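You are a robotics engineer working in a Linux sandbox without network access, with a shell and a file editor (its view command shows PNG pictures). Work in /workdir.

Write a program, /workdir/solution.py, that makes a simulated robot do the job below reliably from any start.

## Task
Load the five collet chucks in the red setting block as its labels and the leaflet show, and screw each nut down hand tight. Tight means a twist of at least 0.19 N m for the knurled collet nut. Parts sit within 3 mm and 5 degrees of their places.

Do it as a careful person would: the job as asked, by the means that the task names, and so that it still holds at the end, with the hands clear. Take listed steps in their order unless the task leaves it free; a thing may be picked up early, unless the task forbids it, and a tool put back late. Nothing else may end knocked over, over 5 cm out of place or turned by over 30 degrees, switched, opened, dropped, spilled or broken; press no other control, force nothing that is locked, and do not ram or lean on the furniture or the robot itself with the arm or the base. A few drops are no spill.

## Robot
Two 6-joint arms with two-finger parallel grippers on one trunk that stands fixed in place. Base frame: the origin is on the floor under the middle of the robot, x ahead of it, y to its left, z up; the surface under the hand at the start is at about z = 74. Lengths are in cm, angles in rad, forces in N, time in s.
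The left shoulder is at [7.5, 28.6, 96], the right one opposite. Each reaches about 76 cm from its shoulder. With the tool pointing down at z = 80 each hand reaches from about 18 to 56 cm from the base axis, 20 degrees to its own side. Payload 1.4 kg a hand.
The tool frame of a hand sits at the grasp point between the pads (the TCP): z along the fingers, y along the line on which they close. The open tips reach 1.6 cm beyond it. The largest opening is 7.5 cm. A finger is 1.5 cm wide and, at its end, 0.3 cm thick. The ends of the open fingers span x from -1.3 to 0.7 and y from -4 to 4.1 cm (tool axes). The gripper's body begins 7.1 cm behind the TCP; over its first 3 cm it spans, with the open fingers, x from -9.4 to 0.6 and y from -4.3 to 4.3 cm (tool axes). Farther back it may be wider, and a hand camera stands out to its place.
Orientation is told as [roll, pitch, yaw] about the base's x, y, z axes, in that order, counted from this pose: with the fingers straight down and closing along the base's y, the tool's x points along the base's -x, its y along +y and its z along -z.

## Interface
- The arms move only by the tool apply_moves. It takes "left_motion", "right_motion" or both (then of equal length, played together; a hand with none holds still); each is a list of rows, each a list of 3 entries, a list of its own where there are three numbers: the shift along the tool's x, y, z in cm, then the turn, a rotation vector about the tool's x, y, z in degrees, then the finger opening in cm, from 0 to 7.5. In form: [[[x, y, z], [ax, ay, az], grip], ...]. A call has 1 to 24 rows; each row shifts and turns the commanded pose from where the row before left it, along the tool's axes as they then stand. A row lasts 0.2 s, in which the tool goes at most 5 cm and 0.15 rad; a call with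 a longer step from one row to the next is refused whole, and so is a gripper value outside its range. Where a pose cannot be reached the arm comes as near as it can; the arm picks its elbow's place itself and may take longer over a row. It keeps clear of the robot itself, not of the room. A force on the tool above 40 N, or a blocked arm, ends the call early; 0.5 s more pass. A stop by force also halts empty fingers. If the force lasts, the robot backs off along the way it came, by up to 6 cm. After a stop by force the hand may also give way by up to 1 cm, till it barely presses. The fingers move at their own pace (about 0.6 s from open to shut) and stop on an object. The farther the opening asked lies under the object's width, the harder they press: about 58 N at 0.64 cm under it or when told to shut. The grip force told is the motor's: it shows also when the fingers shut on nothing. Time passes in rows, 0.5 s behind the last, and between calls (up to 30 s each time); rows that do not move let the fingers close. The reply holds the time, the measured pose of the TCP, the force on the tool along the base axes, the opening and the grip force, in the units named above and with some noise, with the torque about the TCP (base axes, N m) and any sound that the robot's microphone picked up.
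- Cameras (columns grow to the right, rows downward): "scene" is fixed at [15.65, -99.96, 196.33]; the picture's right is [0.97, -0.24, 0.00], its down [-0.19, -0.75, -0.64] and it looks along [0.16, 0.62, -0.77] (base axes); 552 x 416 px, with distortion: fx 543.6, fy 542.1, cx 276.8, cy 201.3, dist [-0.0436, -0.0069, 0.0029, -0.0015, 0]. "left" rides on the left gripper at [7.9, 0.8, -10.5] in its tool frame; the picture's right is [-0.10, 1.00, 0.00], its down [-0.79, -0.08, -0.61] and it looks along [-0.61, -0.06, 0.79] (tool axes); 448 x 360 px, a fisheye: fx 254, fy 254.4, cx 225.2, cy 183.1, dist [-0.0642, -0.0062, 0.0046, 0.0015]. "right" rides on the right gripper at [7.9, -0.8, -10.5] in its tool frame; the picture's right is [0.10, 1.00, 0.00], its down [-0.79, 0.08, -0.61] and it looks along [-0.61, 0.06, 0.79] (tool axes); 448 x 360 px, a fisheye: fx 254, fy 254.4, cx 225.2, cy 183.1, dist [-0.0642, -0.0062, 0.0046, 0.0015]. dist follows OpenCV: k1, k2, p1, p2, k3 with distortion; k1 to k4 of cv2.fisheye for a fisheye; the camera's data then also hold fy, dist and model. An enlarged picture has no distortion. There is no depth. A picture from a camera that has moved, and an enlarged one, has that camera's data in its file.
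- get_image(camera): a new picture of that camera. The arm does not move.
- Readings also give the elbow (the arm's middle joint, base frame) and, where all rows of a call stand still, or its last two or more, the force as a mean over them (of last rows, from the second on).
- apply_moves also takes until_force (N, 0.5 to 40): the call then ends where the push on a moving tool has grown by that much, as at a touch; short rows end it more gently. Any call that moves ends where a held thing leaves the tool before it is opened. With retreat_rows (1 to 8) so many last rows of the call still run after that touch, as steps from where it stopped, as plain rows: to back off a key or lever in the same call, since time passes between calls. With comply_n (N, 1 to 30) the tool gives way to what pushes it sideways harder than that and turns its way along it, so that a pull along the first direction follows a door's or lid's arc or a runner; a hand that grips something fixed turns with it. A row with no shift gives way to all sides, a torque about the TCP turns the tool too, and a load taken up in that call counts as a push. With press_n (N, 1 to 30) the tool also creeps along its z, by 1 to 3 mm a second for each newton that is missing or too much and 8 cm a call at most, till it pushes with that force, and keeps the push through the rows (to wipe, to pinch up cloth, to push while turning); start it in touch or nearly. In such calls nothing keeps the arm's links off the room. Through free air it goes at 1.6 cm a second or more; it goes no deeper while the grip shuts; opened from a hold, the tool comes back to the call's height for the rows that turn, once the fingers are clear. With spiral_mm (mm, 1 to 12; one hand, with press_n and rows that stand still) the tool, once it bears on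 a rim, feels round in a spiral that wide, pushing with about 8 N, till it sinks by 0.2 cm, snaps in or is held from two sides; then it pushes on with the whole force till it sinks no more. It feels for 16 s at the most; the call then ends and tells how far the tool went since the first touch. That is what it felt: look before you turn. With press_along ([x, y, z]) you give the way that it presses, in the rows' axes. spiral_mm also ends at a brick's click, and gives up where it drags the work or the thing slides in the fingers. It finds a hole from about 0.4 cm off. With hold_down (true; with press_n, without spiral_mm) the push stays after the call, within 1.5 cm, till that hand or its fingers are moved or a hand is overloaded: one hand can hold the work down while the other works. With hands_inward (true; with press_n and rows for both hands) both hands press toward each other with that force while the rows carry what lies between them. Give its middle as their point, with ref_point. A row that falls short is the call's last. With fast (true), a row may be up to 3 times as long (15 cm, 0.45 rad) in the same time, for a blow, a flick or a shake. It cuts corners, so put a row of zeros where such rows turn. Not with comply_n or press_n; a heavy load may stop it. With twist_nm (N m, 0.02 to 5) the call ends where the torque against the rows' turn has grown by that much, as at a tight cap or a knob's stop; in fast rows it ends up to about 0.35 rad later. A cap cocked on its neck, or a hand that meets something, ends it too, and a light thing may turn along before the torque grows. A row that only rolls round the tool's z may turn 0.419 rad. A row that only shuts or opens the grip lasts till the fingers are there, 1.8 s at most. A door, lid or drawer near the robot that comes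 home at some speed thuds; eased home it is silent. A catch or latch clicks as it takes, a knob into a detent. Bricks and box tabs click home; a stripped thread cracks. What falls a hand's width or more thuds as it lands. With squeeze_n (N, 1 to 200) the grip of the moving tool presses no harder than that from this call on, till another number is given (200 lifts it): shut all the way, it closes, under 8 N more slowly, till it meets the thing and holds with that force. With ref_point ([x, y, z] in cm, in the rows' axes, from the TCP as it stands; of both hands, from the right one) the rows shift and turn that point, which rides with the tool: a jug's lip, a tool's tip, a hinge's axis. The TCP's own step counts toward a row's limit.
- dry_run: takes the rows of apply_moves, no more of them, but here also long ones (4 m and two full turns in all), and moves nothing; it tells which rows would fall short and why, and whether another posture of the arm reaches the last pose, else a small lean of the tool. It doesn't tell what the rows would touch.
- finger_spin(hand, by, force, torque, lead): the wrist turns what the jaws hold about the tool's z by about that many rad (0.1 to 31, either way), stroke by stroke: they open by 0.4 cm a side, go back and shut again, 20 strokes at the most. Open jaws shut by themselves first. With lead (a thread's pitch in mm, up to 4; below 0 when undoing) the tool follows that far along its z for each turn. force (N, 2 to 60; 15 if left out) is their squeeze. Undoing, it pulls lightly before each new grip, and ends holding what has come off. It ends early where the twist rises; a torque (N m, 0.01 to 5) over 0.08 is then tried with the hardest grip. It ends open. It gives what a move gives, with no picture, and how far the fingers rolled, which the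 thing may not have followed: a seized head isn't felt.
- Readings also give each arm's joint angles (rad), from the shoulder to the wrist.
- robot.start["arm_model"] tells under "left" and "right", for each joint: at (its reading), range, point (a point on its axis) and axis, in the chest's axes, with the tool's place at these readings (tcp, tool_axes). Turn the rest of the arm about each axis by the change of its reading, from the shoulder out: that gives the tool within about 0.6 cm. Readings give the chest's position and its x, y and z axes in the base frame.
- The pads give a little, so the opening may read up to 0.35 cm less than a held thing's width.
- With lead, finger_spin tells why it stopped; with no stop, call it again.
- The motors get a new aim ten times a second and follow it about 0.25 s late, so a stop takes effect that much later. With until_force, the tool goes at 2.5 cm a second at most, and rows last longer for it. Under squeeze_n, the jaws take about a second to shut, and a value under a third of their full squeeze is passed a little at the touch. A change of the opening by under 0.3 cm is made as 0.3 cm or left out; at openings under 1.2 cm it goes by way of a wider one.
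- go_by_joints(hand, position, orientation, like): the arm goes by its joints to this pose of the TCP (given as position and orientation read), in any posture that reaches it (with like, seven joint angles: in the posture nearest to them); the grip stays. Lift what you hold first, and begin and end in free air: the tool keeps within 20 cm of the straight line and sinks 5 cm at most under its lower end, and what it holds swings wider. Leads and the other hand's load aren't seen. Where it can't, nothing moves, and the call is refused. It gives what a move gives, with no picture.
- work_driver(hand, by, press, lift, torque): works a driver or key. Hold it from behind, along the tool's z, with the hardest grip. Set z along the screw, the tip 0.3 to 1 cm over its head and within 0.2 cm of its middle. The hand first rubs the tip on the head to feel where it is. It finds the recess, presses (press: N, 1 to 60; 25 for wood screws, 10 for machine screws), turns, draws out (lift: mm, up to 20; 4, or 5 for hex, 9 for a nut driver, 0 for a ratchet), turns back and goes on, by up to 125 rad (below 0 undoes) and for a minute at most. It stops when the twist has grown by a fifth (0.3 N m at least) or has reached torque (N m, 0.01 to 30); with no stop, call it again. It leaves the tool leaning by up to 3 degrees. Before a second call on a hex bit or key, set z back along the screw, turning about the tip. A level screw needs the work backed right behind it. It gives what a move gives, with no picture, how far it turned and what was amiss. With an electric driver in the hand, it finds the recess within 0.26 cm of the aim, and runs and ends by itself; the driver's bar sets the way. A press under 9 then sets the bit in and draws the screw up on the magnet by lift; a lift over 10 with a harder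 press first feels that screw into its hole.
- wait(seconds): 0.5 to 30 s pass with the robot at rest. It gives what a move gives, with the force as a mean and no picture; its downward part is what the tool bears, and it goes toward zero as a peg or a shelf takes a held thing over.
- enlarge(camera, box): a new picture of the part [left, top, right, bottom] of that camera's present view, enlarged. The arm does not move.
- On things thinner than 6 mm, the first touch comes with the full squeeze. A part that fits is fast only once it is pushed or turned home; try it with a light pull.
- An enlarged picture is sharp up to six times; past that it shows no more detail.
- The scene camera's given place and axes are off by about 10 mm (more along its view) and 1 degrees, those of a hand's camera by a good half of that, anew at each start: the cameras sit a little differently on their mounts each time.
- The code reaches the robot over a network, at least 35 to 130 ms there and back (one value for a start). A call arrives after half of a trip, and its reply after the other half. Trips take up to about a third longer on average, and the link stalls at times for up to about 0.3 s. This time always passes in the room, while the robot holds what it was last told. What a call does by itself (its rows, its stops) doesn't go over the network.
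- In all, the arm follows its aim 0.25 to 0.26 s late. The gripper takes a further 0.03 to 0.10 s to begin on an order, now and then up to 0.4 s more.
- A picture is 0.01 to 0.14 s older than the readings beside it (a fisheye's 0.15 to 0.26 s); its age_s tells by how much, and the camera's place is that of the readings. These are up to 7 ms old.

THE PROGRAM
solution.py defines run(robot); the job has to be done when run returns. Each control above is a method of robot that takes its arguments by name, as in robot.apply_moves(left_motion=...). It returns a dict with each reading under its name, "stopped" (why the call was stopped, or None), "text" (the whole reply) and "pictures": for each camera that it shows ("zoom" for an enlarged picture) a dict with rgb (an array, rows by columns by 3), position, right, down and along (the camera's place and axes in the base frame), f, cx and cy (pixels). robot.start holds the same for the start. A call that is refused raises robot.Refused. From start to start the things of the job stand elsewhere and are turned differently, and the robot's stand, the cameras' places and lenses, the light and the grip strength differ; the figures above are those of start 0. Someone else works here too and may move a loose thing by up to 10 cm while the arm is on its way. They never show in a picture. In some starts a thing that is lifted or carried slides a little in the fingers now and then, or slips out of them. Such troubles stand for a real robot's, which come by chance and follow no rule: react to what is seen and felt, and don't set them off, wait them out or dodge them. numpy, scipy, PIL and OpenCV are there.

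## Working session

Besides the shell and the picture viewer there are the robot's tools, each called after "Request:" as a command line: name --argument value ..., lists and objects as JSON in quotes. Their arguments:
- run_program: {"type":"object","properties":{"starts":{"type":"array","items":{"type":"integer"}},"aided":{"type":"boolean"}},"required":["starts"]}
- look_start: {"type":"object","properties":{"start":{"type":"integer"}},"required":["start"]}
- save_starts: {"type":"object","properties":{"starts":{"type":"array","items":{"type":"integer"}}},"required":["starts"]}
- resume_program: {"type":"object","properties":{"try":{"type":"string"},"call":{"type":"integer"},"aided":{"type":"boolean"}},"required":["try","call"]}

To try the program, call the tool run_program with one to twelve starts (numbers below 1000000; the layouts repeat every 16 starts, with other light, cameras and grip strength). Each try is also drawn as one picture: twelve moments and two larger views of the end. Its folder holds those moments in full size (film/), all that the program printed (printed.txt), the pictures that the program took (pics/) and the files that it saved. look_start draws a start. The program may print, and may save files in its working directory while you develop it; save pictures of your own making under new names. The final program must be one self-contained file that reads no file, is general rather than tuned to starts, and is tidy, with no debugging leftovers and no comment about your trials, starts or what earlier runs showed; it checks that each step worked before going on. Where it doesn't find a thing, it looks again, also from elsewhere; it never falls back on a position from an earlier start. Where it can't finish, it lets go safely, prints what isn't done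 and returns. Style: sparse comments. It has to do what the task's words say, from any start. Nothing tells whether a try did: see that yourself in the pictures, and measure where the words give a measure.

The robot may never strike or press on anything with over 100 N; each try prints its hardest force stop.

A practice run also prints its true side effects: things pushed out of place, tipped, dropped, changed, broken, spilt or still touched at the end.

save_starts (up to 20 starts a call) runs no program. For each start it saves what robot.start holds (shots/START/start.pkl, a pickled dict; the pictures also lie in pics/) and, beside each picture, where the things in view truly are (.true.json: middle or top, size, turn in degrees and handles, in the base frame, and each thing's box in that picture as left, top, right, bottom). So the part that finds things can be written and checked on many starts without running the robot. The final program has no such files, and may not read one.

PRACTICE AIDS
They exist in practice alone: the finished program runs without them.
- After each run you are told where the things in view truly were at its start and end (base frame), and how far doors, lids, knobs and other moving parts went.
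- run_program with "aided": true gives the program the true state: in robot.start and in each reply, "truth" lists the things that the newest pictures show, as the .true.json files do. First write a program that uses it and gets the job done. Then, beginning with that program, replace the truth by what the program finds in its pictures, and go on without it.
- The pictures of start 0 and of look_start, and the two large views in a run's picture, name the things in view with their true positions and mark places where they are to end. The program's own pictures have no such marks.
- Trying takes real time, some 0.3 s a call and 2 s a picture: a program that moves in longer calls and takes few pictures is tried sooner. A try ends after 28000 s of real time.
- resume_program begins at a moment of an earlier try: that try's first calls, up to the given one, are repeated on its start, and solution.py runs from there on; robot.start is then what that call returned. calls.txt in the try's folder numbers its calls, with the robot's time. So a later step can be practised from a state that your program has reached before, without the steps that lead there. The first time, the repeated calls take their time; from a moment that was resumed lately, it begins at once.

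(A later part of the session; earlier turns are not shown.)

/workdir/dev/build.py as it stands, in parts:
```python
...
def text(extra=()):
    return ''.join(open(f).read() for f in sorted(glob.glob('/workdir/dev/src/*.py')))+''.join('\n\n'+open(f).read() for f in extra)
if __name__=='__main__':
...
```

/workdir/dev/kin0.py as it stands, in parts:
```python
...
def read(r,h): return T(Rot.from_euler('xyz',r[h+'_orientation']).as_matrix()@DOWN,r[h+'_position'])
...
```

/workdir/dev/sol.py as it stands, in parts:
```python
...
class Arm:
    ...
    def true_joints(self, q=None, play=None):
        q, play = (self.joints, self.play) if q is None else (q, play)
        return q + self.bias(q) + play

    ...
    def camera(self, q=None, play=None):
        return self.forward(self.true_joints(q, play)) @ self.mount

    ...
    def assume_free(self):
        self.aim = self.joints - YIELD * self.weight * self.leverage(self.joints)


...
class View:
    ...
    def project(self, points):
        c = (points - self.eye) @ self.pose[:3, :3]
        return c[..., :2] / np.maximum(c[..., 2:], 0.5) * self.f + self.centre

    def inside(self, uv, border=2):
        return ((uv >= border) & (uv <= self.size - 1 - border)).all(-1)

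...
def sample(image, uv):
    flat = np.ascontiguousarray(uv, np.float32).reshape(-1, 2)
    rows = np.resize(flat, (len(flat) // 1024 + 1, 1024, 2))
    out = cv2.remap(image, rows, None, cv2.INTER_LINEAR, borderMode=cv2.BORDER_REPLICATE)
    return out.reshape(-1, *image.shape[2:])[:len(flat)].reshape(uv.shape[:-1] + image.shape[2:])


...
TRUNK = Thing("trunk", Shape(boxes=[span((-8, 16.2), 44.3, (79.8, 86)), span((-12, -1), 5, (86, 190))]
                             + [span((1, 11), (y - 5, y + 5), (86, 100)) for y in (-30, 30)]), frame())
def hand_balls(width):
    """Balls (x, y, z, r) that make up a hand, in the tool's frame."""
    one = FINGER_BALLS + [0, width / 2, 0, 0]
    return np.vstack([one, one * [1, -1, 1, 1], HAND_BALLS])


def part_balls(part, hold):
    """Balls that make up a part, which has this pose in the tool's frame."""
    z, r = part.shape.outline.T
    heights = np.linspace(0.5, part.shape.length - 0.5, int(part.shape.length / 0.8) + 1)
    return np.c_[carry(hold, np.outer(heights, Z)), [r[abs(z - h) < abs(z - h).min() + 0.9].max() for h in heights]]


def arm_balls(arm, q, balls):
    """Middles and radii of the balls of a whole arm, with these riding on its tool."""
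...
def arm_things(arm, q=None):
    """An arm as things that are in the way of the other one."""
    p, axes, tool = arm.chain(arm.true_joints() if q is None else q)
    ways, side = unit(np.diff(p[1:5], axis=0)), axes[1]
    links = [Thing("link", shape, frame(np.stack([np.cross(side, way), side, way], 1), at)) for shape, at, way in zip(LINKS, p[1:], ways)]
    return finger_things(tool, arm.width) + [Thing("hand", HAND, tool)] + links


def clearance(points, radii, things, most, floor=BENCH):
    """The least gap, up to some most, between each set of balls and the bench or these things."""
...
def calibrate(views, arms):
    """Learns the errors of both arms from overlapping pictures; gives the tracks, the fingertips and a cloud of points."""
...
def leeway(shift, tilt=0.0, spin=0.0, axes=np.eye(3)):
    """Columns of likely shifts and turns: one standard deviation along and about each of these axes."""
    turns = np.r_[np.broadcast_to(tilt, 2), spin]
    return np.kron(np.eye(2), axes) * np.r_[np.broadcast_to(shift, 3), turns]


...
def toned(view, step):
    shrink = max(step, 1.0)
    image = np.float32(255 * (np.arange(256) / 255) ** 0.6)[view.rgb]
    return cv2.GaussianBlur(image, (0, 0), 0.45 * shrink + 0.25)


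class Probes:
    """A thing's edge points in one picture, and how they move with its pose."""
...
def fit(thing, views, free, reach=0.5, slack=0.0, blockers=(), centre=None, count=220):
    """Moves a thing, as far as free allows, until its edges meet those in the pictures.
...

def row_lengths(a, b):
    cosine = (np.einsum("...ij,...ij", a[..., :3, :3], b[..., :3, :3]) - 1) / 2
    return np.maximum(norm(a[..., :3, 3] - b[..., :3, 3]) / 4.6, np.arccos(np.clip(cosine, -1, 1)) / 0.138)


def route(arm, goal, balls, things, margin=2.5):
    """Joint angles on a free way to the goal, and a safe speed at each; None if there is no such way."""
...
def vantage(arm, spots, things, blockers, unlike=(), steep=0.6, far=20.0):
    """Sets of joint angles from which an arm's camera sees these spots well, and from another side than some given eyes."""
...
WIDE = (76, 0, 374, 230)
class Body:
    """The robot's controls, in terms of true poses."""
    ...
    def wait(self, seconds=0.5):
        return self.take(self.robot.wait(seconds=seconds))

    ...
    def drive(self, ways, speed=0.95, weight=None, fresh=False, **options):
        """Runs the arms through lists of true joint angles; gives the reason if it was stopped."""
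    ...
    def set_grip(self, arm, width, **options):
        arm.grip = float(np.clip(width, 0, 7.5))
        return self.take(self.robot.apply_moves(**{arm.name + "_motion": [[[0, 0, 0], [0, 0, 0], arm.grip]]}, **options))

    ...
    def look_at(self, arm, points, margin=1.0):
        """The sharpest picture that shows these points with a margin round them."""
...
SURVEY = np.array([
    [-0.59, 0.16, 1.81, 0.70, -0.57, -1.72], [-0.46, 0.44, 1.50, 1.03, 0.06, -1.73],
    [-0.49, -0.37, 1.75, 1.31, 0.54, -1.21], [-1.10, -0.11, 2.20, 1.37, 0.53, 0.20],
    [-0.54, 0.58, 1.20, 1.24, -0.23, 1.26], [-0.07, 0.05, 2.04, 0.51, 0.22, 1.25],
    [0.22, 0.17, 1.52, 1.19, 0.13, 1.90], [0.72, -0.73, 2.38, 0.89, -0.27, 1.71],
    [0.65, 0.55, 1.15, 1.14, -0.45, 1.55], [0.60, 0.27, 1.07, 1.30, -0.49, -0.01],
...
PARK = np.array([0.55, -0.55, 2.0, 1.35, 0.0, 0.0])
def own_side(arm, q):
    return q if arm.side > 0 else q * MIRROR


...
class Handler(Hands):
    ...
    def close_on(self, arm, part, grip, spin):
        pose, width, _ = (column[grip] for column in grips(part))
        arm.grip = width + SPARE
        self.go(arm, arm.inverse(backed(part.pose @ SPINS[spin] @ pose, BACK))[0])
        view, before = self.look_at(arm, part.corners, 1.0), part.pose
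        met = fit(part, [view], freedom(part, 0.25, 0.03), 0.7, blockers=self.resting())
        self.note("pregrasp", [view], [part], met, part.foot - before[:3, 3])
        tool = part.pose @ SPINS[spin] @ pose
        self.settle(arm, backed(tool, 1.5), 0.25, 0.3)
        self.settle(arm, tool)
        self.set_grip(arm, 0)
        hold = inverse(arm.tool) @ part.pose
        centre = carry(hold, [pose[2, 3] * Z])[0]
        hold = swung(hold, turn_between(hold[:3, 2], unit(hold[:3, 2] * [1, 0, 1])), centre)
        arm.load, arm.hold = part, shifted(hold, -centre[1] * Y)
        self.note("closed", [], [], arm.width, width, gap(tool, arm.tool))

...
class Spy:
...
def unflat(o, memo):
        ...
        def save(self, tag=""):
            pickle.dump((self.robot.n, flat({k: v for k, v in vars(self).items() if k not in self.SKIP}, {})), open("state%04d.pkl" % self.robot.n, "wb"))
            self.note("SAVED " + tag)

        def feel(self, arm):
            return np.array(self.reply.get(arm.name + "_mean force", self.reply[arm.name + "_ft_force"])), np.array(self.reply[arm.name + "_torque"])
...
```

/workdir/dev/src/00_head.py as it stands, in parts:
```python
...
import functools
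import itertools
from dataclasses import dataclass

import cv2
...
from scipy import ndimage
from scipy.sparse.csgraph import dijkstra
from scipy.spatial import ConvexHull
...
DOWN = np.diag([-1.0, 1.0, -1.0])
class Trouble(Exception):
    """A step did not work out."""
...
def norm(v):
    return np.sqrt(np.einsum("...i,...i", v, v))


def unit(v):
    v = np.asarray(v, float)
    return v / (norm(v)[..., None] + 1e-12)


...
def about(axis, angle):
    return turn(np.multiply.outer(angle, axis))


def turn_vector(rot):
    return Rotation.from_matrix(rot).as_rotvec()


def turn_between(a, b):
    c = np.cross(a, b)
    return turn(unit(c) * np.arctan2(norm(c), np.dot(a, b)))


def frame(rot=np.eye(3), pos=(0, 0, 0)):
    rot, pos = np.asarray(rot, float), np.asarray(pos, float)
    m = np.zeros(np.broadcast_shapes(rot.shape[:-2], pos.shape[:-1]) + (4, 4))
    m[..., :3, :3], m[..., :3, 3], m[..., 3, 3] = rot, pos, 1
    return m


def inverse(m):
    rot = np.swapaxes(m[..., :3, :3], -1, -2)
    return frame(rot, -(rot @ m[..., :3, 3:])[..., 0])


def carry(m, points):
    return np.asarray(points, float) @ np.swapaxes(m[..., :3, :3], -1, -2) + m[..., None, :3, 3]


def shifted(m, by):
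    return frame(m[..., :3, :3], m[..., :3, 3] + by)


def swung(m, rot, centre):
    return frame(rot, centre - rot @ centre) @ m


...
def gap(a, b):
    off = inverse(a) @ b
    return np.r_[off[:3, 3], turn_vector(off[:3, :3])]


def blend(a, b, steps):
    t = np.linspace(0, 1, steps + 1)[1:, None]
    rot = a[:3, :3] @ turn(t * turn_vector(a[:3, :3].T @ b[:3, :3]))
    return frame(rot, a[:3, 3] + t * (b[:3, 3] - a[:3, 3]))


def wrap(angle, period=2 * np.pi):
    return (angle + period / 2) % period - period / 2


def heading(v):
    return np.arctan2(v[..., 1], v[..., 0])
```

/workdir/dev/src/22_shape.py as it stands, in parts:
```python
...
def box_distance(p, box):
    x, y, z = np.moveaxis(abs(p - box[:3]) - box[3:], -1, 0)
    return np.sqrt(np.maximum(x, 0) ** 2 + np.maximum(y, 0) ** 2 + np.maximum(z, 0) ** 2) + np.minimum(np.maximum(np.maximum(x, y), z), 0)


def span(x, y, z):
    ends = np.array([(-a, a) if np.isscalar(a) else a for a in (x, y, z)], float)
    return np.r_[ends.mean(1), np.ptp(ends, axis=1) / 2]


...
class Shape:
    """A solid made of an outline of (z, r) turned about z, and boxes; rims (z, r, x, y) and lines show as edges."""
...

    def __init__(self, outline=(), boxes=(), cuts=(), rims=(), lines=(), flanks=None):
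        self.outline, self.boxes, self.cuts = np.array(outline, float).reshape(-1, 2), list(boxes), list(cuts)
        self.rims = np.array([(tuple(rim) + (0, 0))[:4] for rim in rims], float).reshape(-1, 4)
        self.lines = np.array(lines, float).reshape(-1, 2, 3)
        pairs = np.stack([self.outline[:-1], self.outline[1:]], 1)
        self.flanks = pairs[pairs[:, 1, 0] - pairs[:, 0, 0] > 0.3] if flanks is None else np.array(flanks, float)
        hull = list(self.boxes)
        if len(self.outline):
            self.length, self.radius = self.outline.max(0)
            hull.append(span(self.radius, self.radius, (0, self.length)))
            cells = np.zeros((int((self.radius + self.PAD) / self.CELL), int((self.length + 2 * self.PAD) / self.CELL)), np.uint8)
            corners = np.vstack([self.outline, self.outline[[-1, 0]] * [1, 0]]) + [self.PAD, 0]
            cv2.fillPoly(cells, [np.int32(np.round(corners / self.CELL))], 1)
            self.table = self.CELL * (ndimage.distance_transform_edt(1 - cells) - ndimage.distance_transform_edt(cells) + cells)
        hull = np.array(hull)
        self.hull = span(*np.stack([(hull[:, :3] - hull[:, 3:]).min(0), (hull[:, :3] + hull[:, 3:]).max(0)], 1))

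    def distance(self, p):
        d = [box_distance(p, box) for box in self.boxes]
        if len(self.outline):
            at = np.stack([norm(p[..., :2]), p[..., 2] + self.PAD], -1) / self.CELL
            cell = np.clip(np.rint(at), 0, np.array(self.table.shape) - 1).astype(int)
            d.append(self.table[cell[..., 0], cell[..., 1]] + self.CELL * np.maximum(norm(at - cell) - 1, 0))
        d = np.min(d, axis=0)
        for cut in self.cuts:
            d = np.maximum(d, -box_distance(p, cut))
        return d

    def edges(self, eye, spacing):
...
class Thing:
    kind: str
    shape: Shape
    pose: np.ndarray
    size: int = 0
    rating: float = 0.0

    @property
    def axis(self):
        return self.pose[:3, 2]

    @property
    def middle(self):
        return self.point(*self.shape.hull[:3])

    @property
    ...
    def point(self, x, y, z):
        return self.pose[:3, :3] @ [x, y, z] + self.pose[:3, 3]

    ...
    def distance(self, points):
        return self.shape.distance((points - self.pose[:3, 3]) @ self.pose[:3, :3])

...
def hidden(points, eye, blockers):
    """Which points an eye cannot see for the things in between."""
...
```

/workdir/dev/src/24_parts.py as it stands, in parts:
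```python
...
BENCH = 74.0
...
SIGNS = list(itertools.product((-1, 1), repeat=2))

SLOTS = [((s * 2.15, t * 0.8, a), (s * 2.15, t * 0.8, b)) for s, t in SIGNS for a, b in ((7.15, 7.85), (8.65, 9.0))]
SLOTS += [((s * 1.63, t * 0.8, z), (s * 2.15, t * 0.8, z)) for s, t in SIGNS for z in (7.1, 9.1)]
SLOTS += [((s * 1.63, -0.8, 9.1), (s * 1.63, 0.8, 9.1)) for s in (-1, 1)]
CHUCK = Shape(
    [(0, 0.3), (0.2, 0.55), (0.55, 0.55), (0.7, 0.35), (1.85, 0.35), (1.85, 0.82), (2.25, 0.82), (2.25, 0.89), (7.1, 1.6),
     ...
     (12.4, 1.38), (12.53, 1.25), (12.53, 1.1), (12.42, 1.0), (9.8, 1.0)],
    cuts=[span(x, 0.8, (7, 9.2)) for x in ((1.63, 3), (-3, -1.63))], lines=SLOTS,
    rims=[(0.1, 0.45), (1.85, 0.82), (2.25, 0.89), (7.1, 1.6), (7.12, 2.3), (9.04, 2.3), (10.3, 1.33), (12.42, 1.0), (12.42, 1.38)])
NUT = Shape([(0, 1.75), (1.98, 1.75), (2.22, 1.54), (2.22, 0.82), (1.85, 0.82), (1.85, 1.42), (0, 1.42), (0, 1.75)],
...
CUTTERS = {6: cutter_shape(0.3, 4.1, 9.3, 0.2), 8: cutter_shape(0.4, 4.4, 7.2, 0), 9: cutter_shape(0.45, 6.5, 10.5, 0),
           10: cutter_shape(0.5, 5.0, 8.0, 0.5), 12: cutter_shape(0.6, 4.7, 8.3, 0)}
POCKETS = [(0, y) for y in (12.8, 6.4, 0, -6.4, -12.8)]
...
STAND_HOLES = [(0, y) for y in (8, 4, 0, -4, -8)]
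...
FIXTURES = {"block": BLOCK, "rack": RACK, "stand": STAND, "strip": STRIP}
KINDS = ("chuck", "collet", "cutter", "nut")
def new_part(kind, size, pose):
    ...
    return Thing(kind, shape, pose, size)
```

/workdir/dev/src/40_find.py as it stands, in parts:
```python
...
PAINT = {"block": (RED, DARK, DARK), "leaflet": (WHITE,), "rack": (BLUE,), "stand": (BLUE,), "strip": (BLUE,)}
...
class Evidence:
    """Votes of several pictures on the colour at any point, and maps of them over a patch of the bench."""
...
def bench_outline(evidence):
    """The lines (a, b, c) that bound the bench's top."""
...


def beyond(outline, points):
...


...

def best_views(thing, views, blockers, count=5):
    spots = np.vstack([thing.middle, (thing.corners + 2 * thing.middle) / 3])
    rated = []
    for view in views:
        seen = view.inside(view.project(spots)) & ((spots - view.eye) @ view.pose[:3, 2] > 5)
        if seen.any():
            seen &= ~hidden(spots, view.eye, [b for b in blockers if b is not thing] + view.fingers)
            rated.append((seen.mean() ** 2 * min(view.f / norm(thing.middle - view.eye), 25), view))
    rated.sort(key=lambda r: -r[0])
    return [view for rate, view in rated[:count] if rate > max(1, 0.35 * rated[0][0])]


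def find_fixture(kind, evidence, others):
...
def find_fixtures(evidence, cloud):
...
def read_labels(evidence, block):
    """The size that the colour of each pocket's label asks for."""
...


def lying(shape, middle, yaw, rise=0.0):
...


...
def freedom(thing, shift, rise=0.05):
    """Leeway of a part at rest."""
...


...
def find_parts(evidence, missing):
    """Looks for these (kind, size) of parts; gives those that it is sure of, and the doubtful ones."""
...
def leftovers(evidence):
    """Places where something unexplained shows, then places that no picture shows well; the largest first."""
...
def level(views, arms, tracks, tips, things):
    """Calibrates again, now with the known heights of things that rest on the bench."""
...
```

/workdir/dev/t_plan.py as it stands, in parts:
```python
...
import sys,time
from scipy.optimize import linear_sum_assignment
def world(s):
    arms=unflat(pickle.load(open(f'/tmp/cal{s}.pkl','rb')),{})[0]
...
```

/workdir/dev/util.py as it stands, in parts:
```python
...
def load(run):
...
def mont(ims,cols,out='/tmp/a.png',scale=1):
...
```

```bash
cd /workdir/dev; ls ../runs/013_start13 ../runs/008_start0 ../runs/008_start13 ../runs/008_start9 | tr '\n' ' ' | cut -c1-2500; cat > q.py <<'E'
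from util import *
ims=[]
for f in sorted(glob.glob('../runs/013_start13/n*.pkl')+glob.glob('../runs/008_start*/n*chuck*.pkl')):
    V,T,W=unflat(pickle.load(open(f,'rb')),{});print(f,len(V))
    ims+=[np.uint8(255*(v.rgb/255.)**.6) for v in V]
mont(ims[:12],4,scale=.85)
E
timeout 100 python3 q.py
```

```text
../runs/008_start0: calls.txt film film.png log.txt n001_pregrasp.jpg n001_pregrasp.pkl n002_aim.jpg n002_aim.pkl n003_aim.jpg n003_aim.pkl n004_aim.jpg n004_aim.pkl n005_chuck_in.jpg n005_chuck_in.pkl n006_pregrasp.jpg n006_pregrasp.pkl n007_chuck_turned.jpg n007_chuck_turned.pkl n008_pregrasp.jpg n008_pregrasp.pkl n009_aim.jpg n009_aim.pkl n010_aim.jpg n010_aim.pkl n011_aim.jpg n011_aim.pkl n012_aim.jpg n012_aim.pkl n013_collet_in.jpg n013_collet_in.pkl n014_pregrasp.jpg n014_pregrasp.pkl n015_aim.jpg n015_aim.pkl n016_cutter_in.jpg n016_cutter_in.pkl n017_pregrasp.jpg n017_pregrasp.pkl n018_aim.jpg n018_aim.pkl n019_aim.jpg n019_aim.pkl n020_aim.jpg n020_aim.pkl n021_aim.jpg n021_aim.pkl n022_nut_on.jpg n022_nut_on.pkl pics printed.txt solution.py state0037.pkl state0055.pkl state0069.pkl state0086.pkl state0116.pkl state0124.pkl state0135.pkl state0144.pkl state0172.pkl state0181.pkl state0185.pkl  ../runs/008_start13: calls.txt film film.png log.txt n001_pregrasp.jpg n001_pregrasp.pkl n002_aim.jpg n002_aim.pkl n003_aim.jpg n003_aim.pkl n004_aim.jpg n004_aim.pkl n005_aim.jpg n005_aim.pkl n006_chuck_in.jpg n006_chuck_in.pkl n007_pregrasp.jpg n007_pregrasp.pkl n008_chuck_turned.jpg n008_chuck_turned.pkl n009_pregrasp.jpg n009_pregrasp.pkl n010_aim.jpg n010_aim.pkl n011_aim.jpg n011_aim.pkl n012_collet_in.jpg n012_collet_in.pkl n013_pregrasp.jpg n013_pregrasp.pkl n014_aim.jpg n014_aim.pkl n015_aim.jpg n015_aim.pkl n016_aim.jpg n016_aim.pkl n017_aim.jpg n017_aim.pkl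 n018_cutter_in.jpg n018_cutter_in.pkl n019_pregrasp.jpg n019_pregrasp.pkl n020_aim.jpg n020_aim.pkl n021_aim.jpg n021_aim.pkl n022_nut_on.jpg n022_nut_on.pkl pics printed.txt solution.py state0037.pkl state0065.pkl state0078.pkl state0097.pkl state0118.pkl state0126.pkl state0157.pkl state0166.pkl state0184.pkl state0189.pkl state0193.pkl  ../runs/008_start9: calls.txt film film.png log.txt n001_pregrasp.jpg n001_pregrasp.pkl n002_aim.jpg n002_aim.pkl pics printed.txt solution.py state0037.pkl  ../runs/013_start13: calls.txt film film.png log.txt moves.pkl n001_block.jpg n001_block.pkl n002_chuck_turned.jpg n002_chuck_turned.pkl pics printed.txt solution.py 
../runs/008_start0/n005_chuck_in.pkl 2
../runs/008_start0/n007_chuck_turned.pkl 2
../runs/008_start13/n006_chuck_in.pkl 2
../runs/008_start13/n008_chuck_turned.pkl 2
../runs/013_start13/n001_block.pkl 1
../runs/013_start13/n002_chuck_turned.pkl 2
```

View /tmp/a.png

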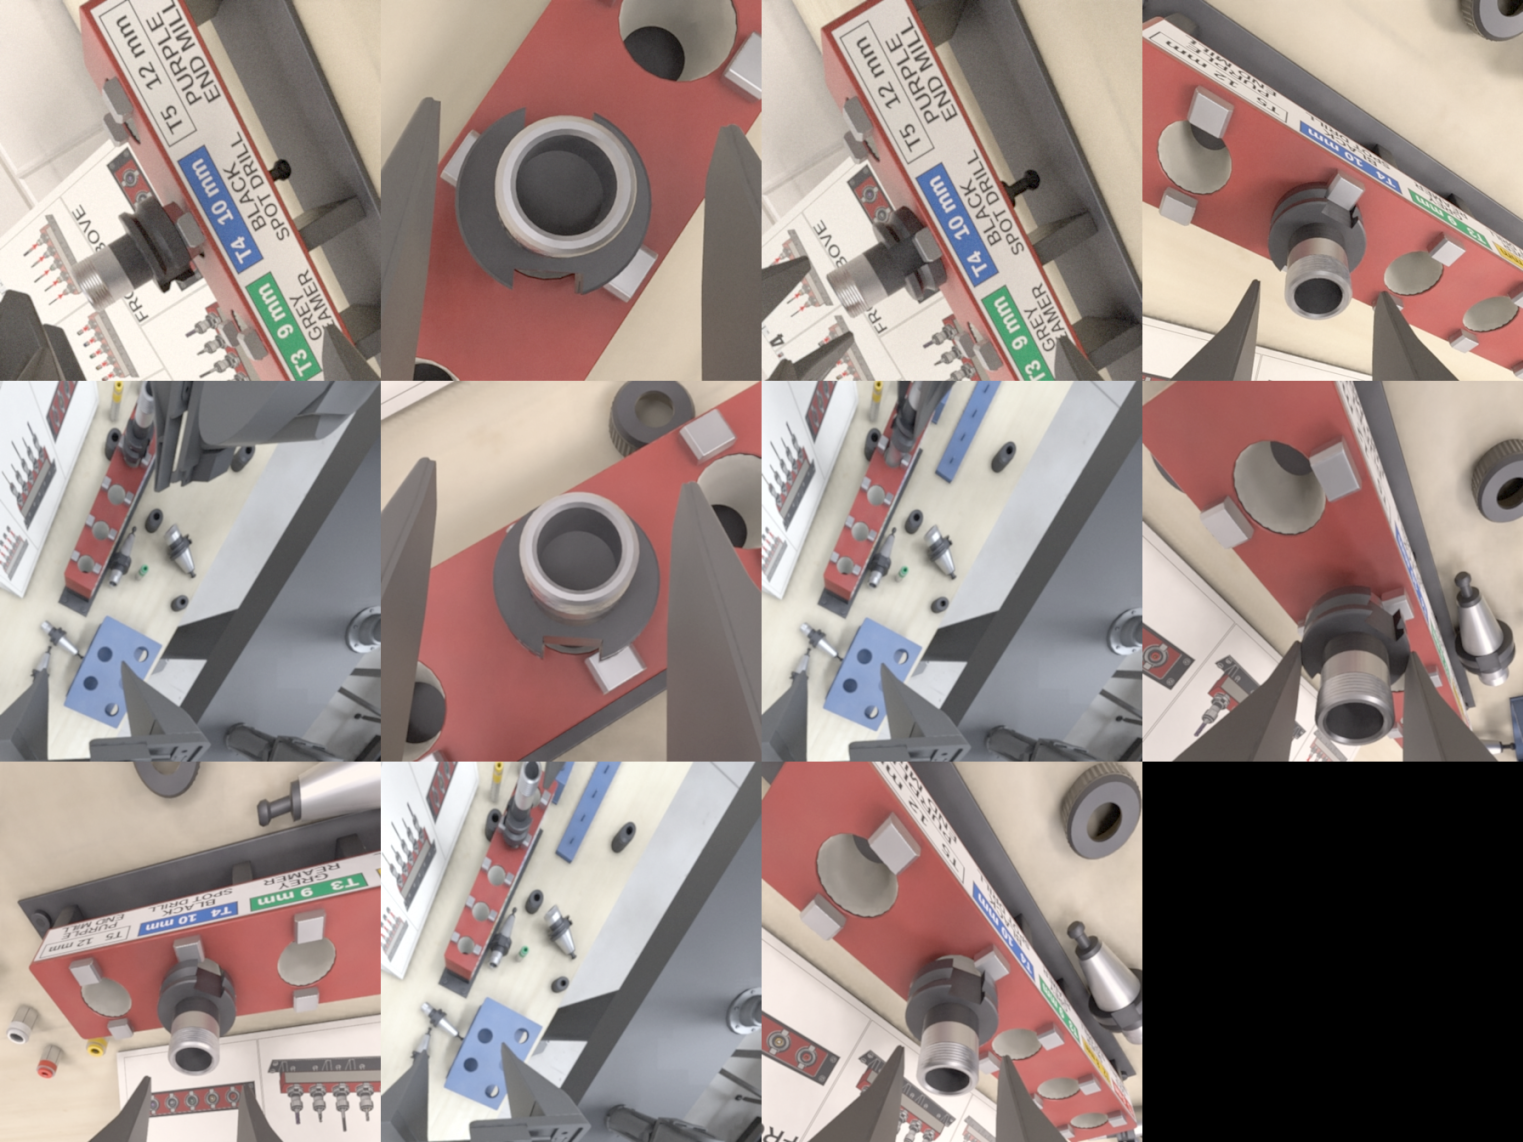

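```bash
cd /workdir/dev; grep -h "stroke" ../runs/012_start0/log.txt | tail -5; grep -h "SOUND\|call" ../runs/012_start0/log.txt | tail -3; grep -h "nut " ../runs/012_start0/log.txt | tail -17 | cut -c1-100; grep -h "lower\|closed" ../runs/008_start0/log.txt | cut -c1-170 | head -50
```

```text
[249 t399 r170 c2] stroke 11 3.44 3.44 [  0.14   0.59 -95.26] -1142.74 z -0.54 [-2.9 -2.5 -0.3] [-0.04  0.08  0.06] None
[254 t411 r183 c2] stroke 12 3.39 3.39 [ -0.22   0.47 -95.38] -1238.13 z -0.68 [6.2 2.6 0.7] [-0.13  0.02  0.06] None
[259 t424 r195 c2] stroke 13 3.37 3.37 [  0.49   0.15 -94.95] -1333.08 z -0.37 [-3.5 -1.1 -0.5] [-0.06  0.01  0.08] None
[264 t436 r209 c2] stroke 14 3.43 3.37 [ -0.06  -0.1  -94.78] -1427.86 z -0.69 [5.1 1.7 1.7] [-0.11  0.08  0.14] None
[269 t448 r223 c2] stroke 15 3.39 3.46 [ -0.4   -0.57 -35.9 ] -1463.76 z -0.59 [ 6.5  1.7 -0.7] [ 0.08  0.01 -0.2 ] stopped in row 11 (right hand): the torque grew by the amount asked; the commanded pose is now the measured one
  call 269 apply_moves {'twist_nm': 0.35} -> stopped in row 11 (right hand): the torque grew by the amount asked; the commanded pose is now the measured one
[196 t268 r20 c0] n002_nut 0.69 [ 0.08 -0.02 12.32]
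[201 t280 r35 c1] n003_nut 0.67 [ 0.08 -0.03 12.28]
[206 t292 r49 c1] n004_nut 0.69 [ 0.09 -0.04 12.23]
[211 t304 r62 c1] n005_nut 0.72 [ 0.09 -0.06 12.19]
[216 t317 r75 c1] n006_nut 0.66 [ 0.09 -0.07 12.14]
[221 t328 r89 c1] n007_nut 0.74 [ 0.1  -0.08 12.09]
[226 t340 r105 c1] n008_nut 0.70 [ 0.1  -0.09 12.05]
[231 t353 r122 c1] n009_nut 0.69 [ 0.11 -0.11 12.01]
[236 t365 r135 c2] n010_nut 0.73 [ 0.12 -0.12 11.97]
[241 t376 r147 c2] n011_nut 0.69 [ 0.12 -0.13 11.92]
[246 t389 r160 c2] n012_nut 0.70 [ 0.13 -0.13 11.87]
[251 t400 r172 c2] n013_nut 0.72 [ 0.13 -0.15 11.83]
[256 t412 r185 c2] n014_nut 0.71 [ 0.13 -0.15 11.79]
[261 t425 r198 c2] n015_nut 0.68 [ 0.13 -0.16 11.75]
[266 t438 r212 c2] n016_nut 0.69 [ 0.13 -0.16 11.72]
[271 t449 r225 c3] n017_nut 0.76 [ 0.13 -0.16 11.71]
[44 t81 r153 c34] closed 2.65 2.72 [-0.16  0.09  0.12  0.   -0.   -0.  ]
[56 t101 r191 c36] lower 3 went 2.67 sum [ 0.1  -0.02 -2.67] foot [ 51.44 -16.47  80.15] [ 1.1  0.2 -4.6] [0.06 0.01 0.01] None
[57 t103 r196 c36] lower 3 went 3.07 sum [ 0.14 -0.24 -5.74] foot [ 51.48 -16.68  77.08] [ 0.6  0.5 -5.5] [ 0.03  0.03 -0.01] None
[58 t104 r197 c36] lower 0.50 went 0.43 sum [ 0.2  -0.21 -6.17] foot [ 51.56 -16.64  76.65] [-6.1 -3.5 -3.4] [0.05 0.05 0.  ] None
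[59 t106 r199 c36] lower 0.50 went 0.43 sum [ 0.21 -0.22 -6.6 ] foot [ 51.59 -16.64  76.22] [-1.7 -0.2 -4. ] [ 0.01  0.01 -0.06] None
[60 t107 r201 c36] lower 0.50 went 0.32 sum [ 0.22 -0.22 -6.92] foot [ 51.61 -16.63  75.9 ] [-0.8  1.  -3.8] [ 0.05  0.02 -0.01] None
[61 t108 r204 c36] lower 0.50 went 0.52 sum [ 0.22 -0.22 -7.44] foot [ 51.59 -16.65  75.38] [-2.2  0.7 -3.3] [ 0.06  0.   -0.01] None
[62 t109 r206 c36] lower 0.50 went 0.04 sum [ 0.23 -0.22 -7.48] foot [ 51.62 -16.63  75.34] [-0.8  2.7 -1. ] [ 0.16  0.13 -0.01] None
[78 t127 r231 c36] closed 2.63 2.72 [ 0.12 -0.11  0.36  0.    0.   -0.  ]
[94 t153 r268 c37] closed 1.81 1.95 [ 0.06 -0.01  0.03  0.    0.   -0.  ]
[117 t172 r307 c38] lower 0.50 went 0.49 sum [-0.08 -0.01 -0.49] foot [ 51.24 -16.21  87.45] [ 1.8  0.5 -0.1] [-0.02  0.06  0.01] None
[118 t173 r309 c38] lower 0.50 went 0.17 sum [-0.01 -0.   -0.66] foot [ 51.32 -16.2   87.27] [ 3.1 -1.4  1.2] [-0.03 -0.03 -0.01] None
[119 t174 r311 c38] lower 0.50 went 0.56 sum [-0.13 -0.03 -1.22] foot [ 51.19 -16.22  86.71] [ 0.7  0.1 -0.3] [ 0.01 -0.02 -0.01] None
[120 t176 r313 c38] lower 0.42 went 0.48 sum [-0.12 -0.05 -1.7 ] foot [ 51.2  -16.25  86.23] [-6.5 -0.9 -0.9] [ 0.03  0.   -0.03] None
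[130 t190 r330 c38] closed 0.87 1.00 [ 0.06 -0.   -0.03 -0.   -0.    0.  ]
[136 t199 r347 c38] lower 0.50 went 0.62 sum [ 0.11  0.09 -0.62] foot [ 51.34 -16.28  90.29] [-0.5  0.7  0.9] [0.01 0.01 0.  ] None
[137 t201 r350 c38] lower 0.50 went 0.68 sum [ 0.11  0.13 -1.3 ] foot [ 51.33 -16.25  89.61] [0.5 0.  0.9] [ 0.03 -0.01  0.04] None
[138 t202 r352 c38] lower 0.50 went 0.47 sum [ 0.14  0.13 -1.77] foot [ 51.35 -16.24  89.14] [4.9 0.5 1.5] [0.02 0.06 0.02] None
[139 t203 r354 c38] lower 0.50 went 0.47 sum [ 0.13  0.12 -2.24] foot [ 51.33 -16.26  88.67] [ 2.4 -0.5  0.6] [0.04 0.   0.04] None
[140 t204 r356 c38] lower 0.46 went 0.63 sum [ 0.12  0.06 -2.87] foot [ 51.31 -16.33  88.04] [ 2.3 -0.3  0.2] [0.01 0.02 0.02] None
[150 t216 r374 c39] closed 3.35 3.50 [ 0.09  0.01  0.02 -0.    0.   -0.  ]
[173 t238 r422 c40] lower 1.50 went 1.50 sum [-0.01 -0.02 -1.5 ] foot [ 51.24 -16.68  92.27] [2.3 0.1 0.3] [-0.05  0.03  0.03] None
[174 t240 r425 c40] lower 1.50 went 1.31 sum [ 0.06 -0.01 -2.81] foot [ 51.32 -16.66  90.96] [2.5 1.1 0.9] [ 0.    0.02 -0.06] None
[175 t242 r428 c40] lower 1.50 went 1.36 sum [ 0.08 -0.02 -4.17] foot [ 51.35 -16.67  89.6 ] [ 1.7  0.3 -0.4] [-0.02  0.02  0.  ] None
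[176 t243 r430 c40] lower 1.50 went 1.32 sum [ 0.05 -0.04 -5.49] foot [ 51.33 -16.69  88.27] [ 0.1 -0.2  0.3] [-0.03  0.02 -0.03] None
[177 t244 r432 c40] lower 0.30 went 0.34 sum [-0.01 -0.06 -5.83] foot [ 51.26 -16.71  87.94] [ 1.3 -0.5 -0.2] [-0.01  0.04 -0.01] None
[178 t246 r434 c40] lower 0.30 went 0.21 sum [ 0.06 -0.05 -6.04] foot [ 51.33 -16.69  87.73] [-0.6  0.1  0.4] [-0.01  0.03  0.04] None
[179 t247 r436 c40] lower 0.30 went 0.29 sum [ 0.02 -0.04 -6.33] foot [ 51.3  -16.68  87.44] [4.8 0.4 0.4] [-0.05  0.07  0.06] None
[180 t248 r439 c40] lower 0.30 went 0.36 sum [-0.04 -0.06 -6.69] foot [ 51.23 -16.71  87.08] [-0.2  0.  -0.2] [-0.08  0.1   0.02] None
[181 t249 r442 c40] lower 0.24 went 0.02 sum [-0.03 -0.06 -6.71] foot [ 51.24 -16.71  87.06] [1.5 0.4 2.1] [-0.17  0.13  0.03] None
```

```bash
cd /workdir/dev; cp -r src /tmp/src_ctx5; python3 - <<'E'
def edit(p,*pairs):
    p='/workdir/dev/src/'+p;s=open(p).read()
    for a,b in pairs:
        assert a in s,(p,a)
        s=s.replace(a,b)
    open(p,'w').write(s)
s=open('/workdir/dev/src/24_parts.py').read()
i,j=s.index('SLOTS = ['),s.index('CHUCK = Shape(')
s=s[:i]+s[j:]
s=s.replace('''    cuts=[span(x, 0.8, (7, 9.2)) for x in ((1.63, 3), (-3, -1.63))], lines=SLOTS,\n''','')
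open('/workdir/dev/src/24_parts.py','w').write(s)
edit('22_shape.py',('boxes=(), cuts=(), rims','boxes=(), rims'),
 ('self.outline, self.boxes, self.cuts = np.array(outline, float).reshape(-1, 2), list(boxes), list(cuts)','self.outline, self.boxes = np.array(outline, float).reshape(-1, 2), list(boxes)'),
 ('''        d = np.min(d, axis=0)
        for cut in self.cuts:
            d = np.maximum(d, -box_distance(p, cut))
        return d
''','''        return np.min(d, axis=0)
'''))
s=open('/workdir/dev/src/45_plan.py').read()
i=s.index('def row_lengths')
rest=s[i:]
open('/workdir/dev/src/44_route.py','w').write('''# ---------------------------------------------------------------- free ways and good views

RNG = np.random.default_rng(0)
NEVER = 99.0


'''+rest)
E
cat > src/45_plan.py <<'E'
# ---------------------------------------------------------------- choosing grips

STEP = np.radians(12)
SPINS = frame(about(Z, np.arange(30) * STEP))
PADS = ((-0.35, 0.2, 0.0), (-0.1, 0.85, 0.25), (0.0, 1.15, 0.9))
SPARE, BACK, HIGH_HOVER, AWKWARD = 1.2, 5.0, 2.2, 3.5


@dataclass(eq=False)
class Seat:
    """Where a part goes, what holds it there, and the heights above that where it enters and where it is let go."""
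    place: np.ndarray
    holder: Thing = None
    mouth: float = 0.0
    drop: float = 0.0

    def pose(self, height=0.0):
        return shifted(self.place, height * Z)


@dataclass(eq=False)
class Move:
    cost: float
    arm: Arm
    part: Thing
    seat: Seat
    grip: np.ndarray
    width: float


def grip_places(kind, shape):
    """Heights at which a part may be gripped, each with its width there and a cost."""
    if kind == "chuck":
        return [(10.7, 2.72, 0), (11.6, 2.76, 0.3), (8.1, 4.55, 0.8), (5.6, 2.85, 1.5)]
    heights = {"collet": (2.6, 1.8, 3.1), "nut": (1.25, 1.55, 1.8)}.get(kind) or (min(5.6, shape.length - 1.9), shape.length - 1.2)
    return [(height, 2 * shape.radius, cost) for height, cost in zip(heights, (0, 0.4, 1.2))]


@functools.cache
def grip_table(kind, shape, tight):
    """The ways to grip a part: tool poses in its frame, widths and costs. For tight spots there are more."""
    rows = []
    leans = np.radians(np.arange(-170, 171, 5 if tight else 10))
    for lean, (height, width, cost), (x, z, more) in itertools.product(leans, grip_places(kind, shape), PADS):
        pose, balls = frame(about(Y, -lean) @ DOWN, height * Z) @ frame(pos=(-x, 0, -z)), hand_balls(width + 0.5)
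        free = shape.distance(carry(pose, balls[:, :3])) - balls[:, 3] + 0.05 * np.clip(1.45 - balls[:, 2], 0, 7)
        if free.min() > 0.1 and (tight or cost + more < 1.6):
            rows += [(frame(about(Z, k * STEP / 3)) @ pose, width, cost + more) for k in range(3 if tight else 1)]
    return tuple(map(np.array, zip(*rows)))


def backed(tool, by):
    return shifted(tool, by * unit(0.6 * Z - tool[..., :3, 2]))


def grip_costs(arm, pose, table, lift, things, tight=False, only=True):
    """For each grip and spin: how awkward it is to close on a part in this pose and lift it, or to do the reverse."""
    grips, widths = table[:2]
    tools = pose @ SPINS @ grips[:, None]
    cost = 0.5 * np.arccos(np.clip(-tools[..., 2, 2], -1, 1)) ** 2 + 8 * tools[..., 2, 1] ** 2
    out, least = np.full(cost.shape, NEVER), -0.25 if tight else 0.1
    for width in set(widths):
        at = np.nonzero((tools[..., 2, 2] < 0.2) & (abs(tools[..., 2, 1]) < 0.45) & (only & (widths == width))[:, None])
        tool = tools[at]
        q, room = arm.inverse(np.array([tool, backed(tool, BACK), shifted(tool, lift * Z), backed(tool, 2), shifted(tool, lift / 2 * Z)]))
        room, free = room.min(0), np.ones(len(tool))
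        for joints, spare in zip(q, (SPARE, SPARE, 0, SPARE, 0)):
            alive = (room > 0.02) & (free > least)
            points, radii = arm_balls(arm, joints[alive], hand_balls(width + spare))
            off_bench = (points[..., 2] - radii).min(1) > BENCH + 0.12
            free[alive] = np.minimum(free[alive], np.where(off_bench, clearance(points, radii, things, 1.0, BENCH - 0.6), -1))
        out[at] = np.where((room > 0.02) & (free > least), cost[at] + 3 * (1 - free) ** 2 + 40 * np.maximum(0.25 - room, 0) ** 2, NEVER)
    return out


def lift_for(part, things):
    """How far a part has to rise to come free of what it stands in or on."""
    if not part.upright:
        return 2.0
    heights = np.arange(0, 10, 0.25)
    line = part.foot + np.outer(heights, Z)
    held = np.any([thing.distance(line) < min(part.shape.radius, 1.0) + 0.06 for thing in things], axis=0)
    return max(2.0, heights[held].max(initial=0) + 1.1)


class Planner:
    """Weighs ways to move parts among things that stand still. Whim varies the choice after a failure."""

    def __init__(self, arms, things, bench, whim=0.0):
        self.arms, self.things, self.bench, self.whim, self.known = arms, things + [TRUNK], bench, whim, {}

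    def costs(self, arm, part, pose, lift, tight=False, only=True):
        key = arm, part.shape, pose.tobytes(), lift, tight, np.asarray(only).tobytes()
        if key not in self.known:
            others = [thing for thing in self.things if thing is not part]
            costs = grip_costs(arm, pose, grip_table(part.kind, part.shape, tight), lift, others, tight, only)
            self.known[key] = costs + self.whim * (RNG.random((len(costs), 1)) + RNG.random(len(SPINS)) + RNG.random())
        return self.known[key]

    def takes(self, arm, part, tight=False, pose=None):
        lift = lift_for(part, [thing for thing in self.things if thing is not part]) if pose is None else 2.0
        costs = self.costs(arm, part, part.pose if pose is None else pose, lift, tight)
        return costs + grip_table(part.kind, part.shape, tight)[2][:, None]

    def least_take(self, part, tight=False):
        return min(self.takes(arm, part, tight).min() for arm in self.arms)

    def move(self, part, seat, tight=False, pose=None):
        """The least awkward way to bring a part straight to a seat."""
        grips, widths, _ = grip_table(part.kind, part.shape, tight)
        moves, lift = [], seat.mouth - seat.drop + HIGH_HOVER if seat.holder else 2.0
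        for arm in self.arms:
            take = self.takes(arm, part, tight, pose)
            total = take.min(1)
            if total.min() < NEVER:
                only = total < total.min() + 3 if tight else True
                total = total + self.costs(arm, part, seat.pose(seat.drop), lift, tight, only).min(1)
            best = total.argmin()
            moves.append(Move(total[best], arm, part, seat, SPINS[take[best].argmin()] @ grips[best], widths[best]))
        return min(moves, key=lambda move: move.cost)

    def rests(self, part, count):
        """Free places on the bench where a part could be put down."""
        others, seats = [thing for thing in self.things if thing is not part], []
        for _ in range(400):
            spot = np.r_[RNG.uniform(24, 54), RNG.normal(0.7 * part.middle[1], 16), BENCH]
            flat = part.kind in ("chuck", "cutter") or (part.axis[2] < 0.5 and len(seats) % 2)
            yaw = RNG.normal(np.pi, 1.0)
            pose = lying(part.shape, spot + part.shape.radius * Z, yaw) if flat else frame(pos=spot)
            balls = part_balls(part, pose)
            if beyond(self.bench, spot) < (-7 if flat else -4) and clearance(balls[:, :3], balls[:, 3], others, 3.0, 0) > 2.0:
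                seats.append(Seat(pose))
                if len(seats) == count:
                    break
        return seats

    def relay(self, part, seats, tight=False):
        """The best move to a place on the bench from which a part can go on to one of these seats."""
        best = None
        for tried, rest in enumerate(self.rests(part, 36) if self.least_take(part, tight) < NEVER else ()):
            move = self.move(part, rest, tight)
            if move.cost < NEVER:
                move.cost += min(20, *(self.move(part, seat, pose=rest.place).cost for seat in seats))
                best = move if best is None or move.cost < best.cost else best
            if best and best.cost < self.least_take(part, tight) + 1.2 + 0.2 * tried:
                break
        return best

    def turn(self, part, angle):
        """The best grip for turning a seated part by up to this angle; gives the move and the angle of one stroke."""
        grips, widths, _ = grip_table(part.kind, part.shape, False)
        options, sign = [], int(np.sign(angle))
        for arm in self.arms:
            worst = costs = self.costs(arm, part, part.pose, 0.3) + grip_table(part.kind, part.shape, False)[2][:, None]
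            for steps in range(1, int(np.ceil(abs(angle) / STEP)) + 1):
                worst = np.maximum(worst, np.roll(costs, -sign * steps, 1))
                grip, spin = np.unravel_index(worst.argmin(), worst.shape)
                stroke = min(steps * STEP, abs(angle))
                move = Move(worst[grip, spin] + 2 * abs(angle) / stroke, arm, part, None, SPINS[spin] @ grips[grip], widths[grip])
                options.append((move, sign * stroke))
        return min(options, key=lambda option: option[0].cost)


E
cat > src/65_hands.py <<'E'
# ---------------------------------------------------------------- safe moves and close looks

class Hands(Body):
    """Moves that keep clear of the things that are known."""

    def __init__(self, robot):
        super().__init__(robot)
        self.things = []

    def note(self, *what):
        pass

    def resting(self, *but):
        return [t for t in self.things if t not in but and all(t is not arm.load for arm in self.arms)]

    def take(self, reply):
        super().take(reply)
        for arm in self.arms:
            if arm.load:
                arm.load.pose = arm.tool @ arm.hold
        return reply

    def balls(self, arm):
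        more = [part_balls(arm.load, arm.hold)] if arm.load else [hand_balls(arm.grip)] * int(abs(arm.grip - arm.width) > 0.5)
        return np.vstack([hand_balls(arm.width)] + more)

    def in_the_way(self, arm):
        other = self.other(arm)
        return self.resting() + [TRUNK] + arm_things(other) + [other.load] * bool(other.load)

    def travel(self, arm, q, margin=2.5, keep_off=()):
        """Goes to these joint angles if there is a free way."""
        found = route(arm, q, self.balls(arm), self.in_the_way(arm) + list(keep_off), margin)
        arm.assume_free()
        stopped = found and self.drive({arm: found[0]}, found[1])
        if stopped:
            raise Trouble(stopped)
        return bool(found)

    def park(self, arm):
        return any(self.travel(arm, own_side(arm, PARK), margin) for margin in (2.5, 2.5, 1.0, 0.3))

    def go(self, arm, tool, later=()):
        """Goes to this pose of the tool; the other arm makes way if it has to, for that pose or for later ones."""
        q = arm.inverse(np.array([tool, *later]))[0]
        near = clearance(*arm_balls(arm, q, self.balls(arm)), arm_things(self.other(arm)), 4.0, 0).min() < 3.0
        if near or not self.travel(arm, q[0]):
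            self.park(self.other(arm))
            if not any(self.travel(arm, q[0], margin) for margin in (2.5, 1.2, 1.2, 0.5)):
                raise Trouble("no free way")

    def slide(self, arm, pose, speed=0.2, **options):
        """A straight move of the tool."""
        q, room = arm.inverse(blend(arm.tool, pose, int(2 * row_lengths(arm.tool, pose)) + 1))
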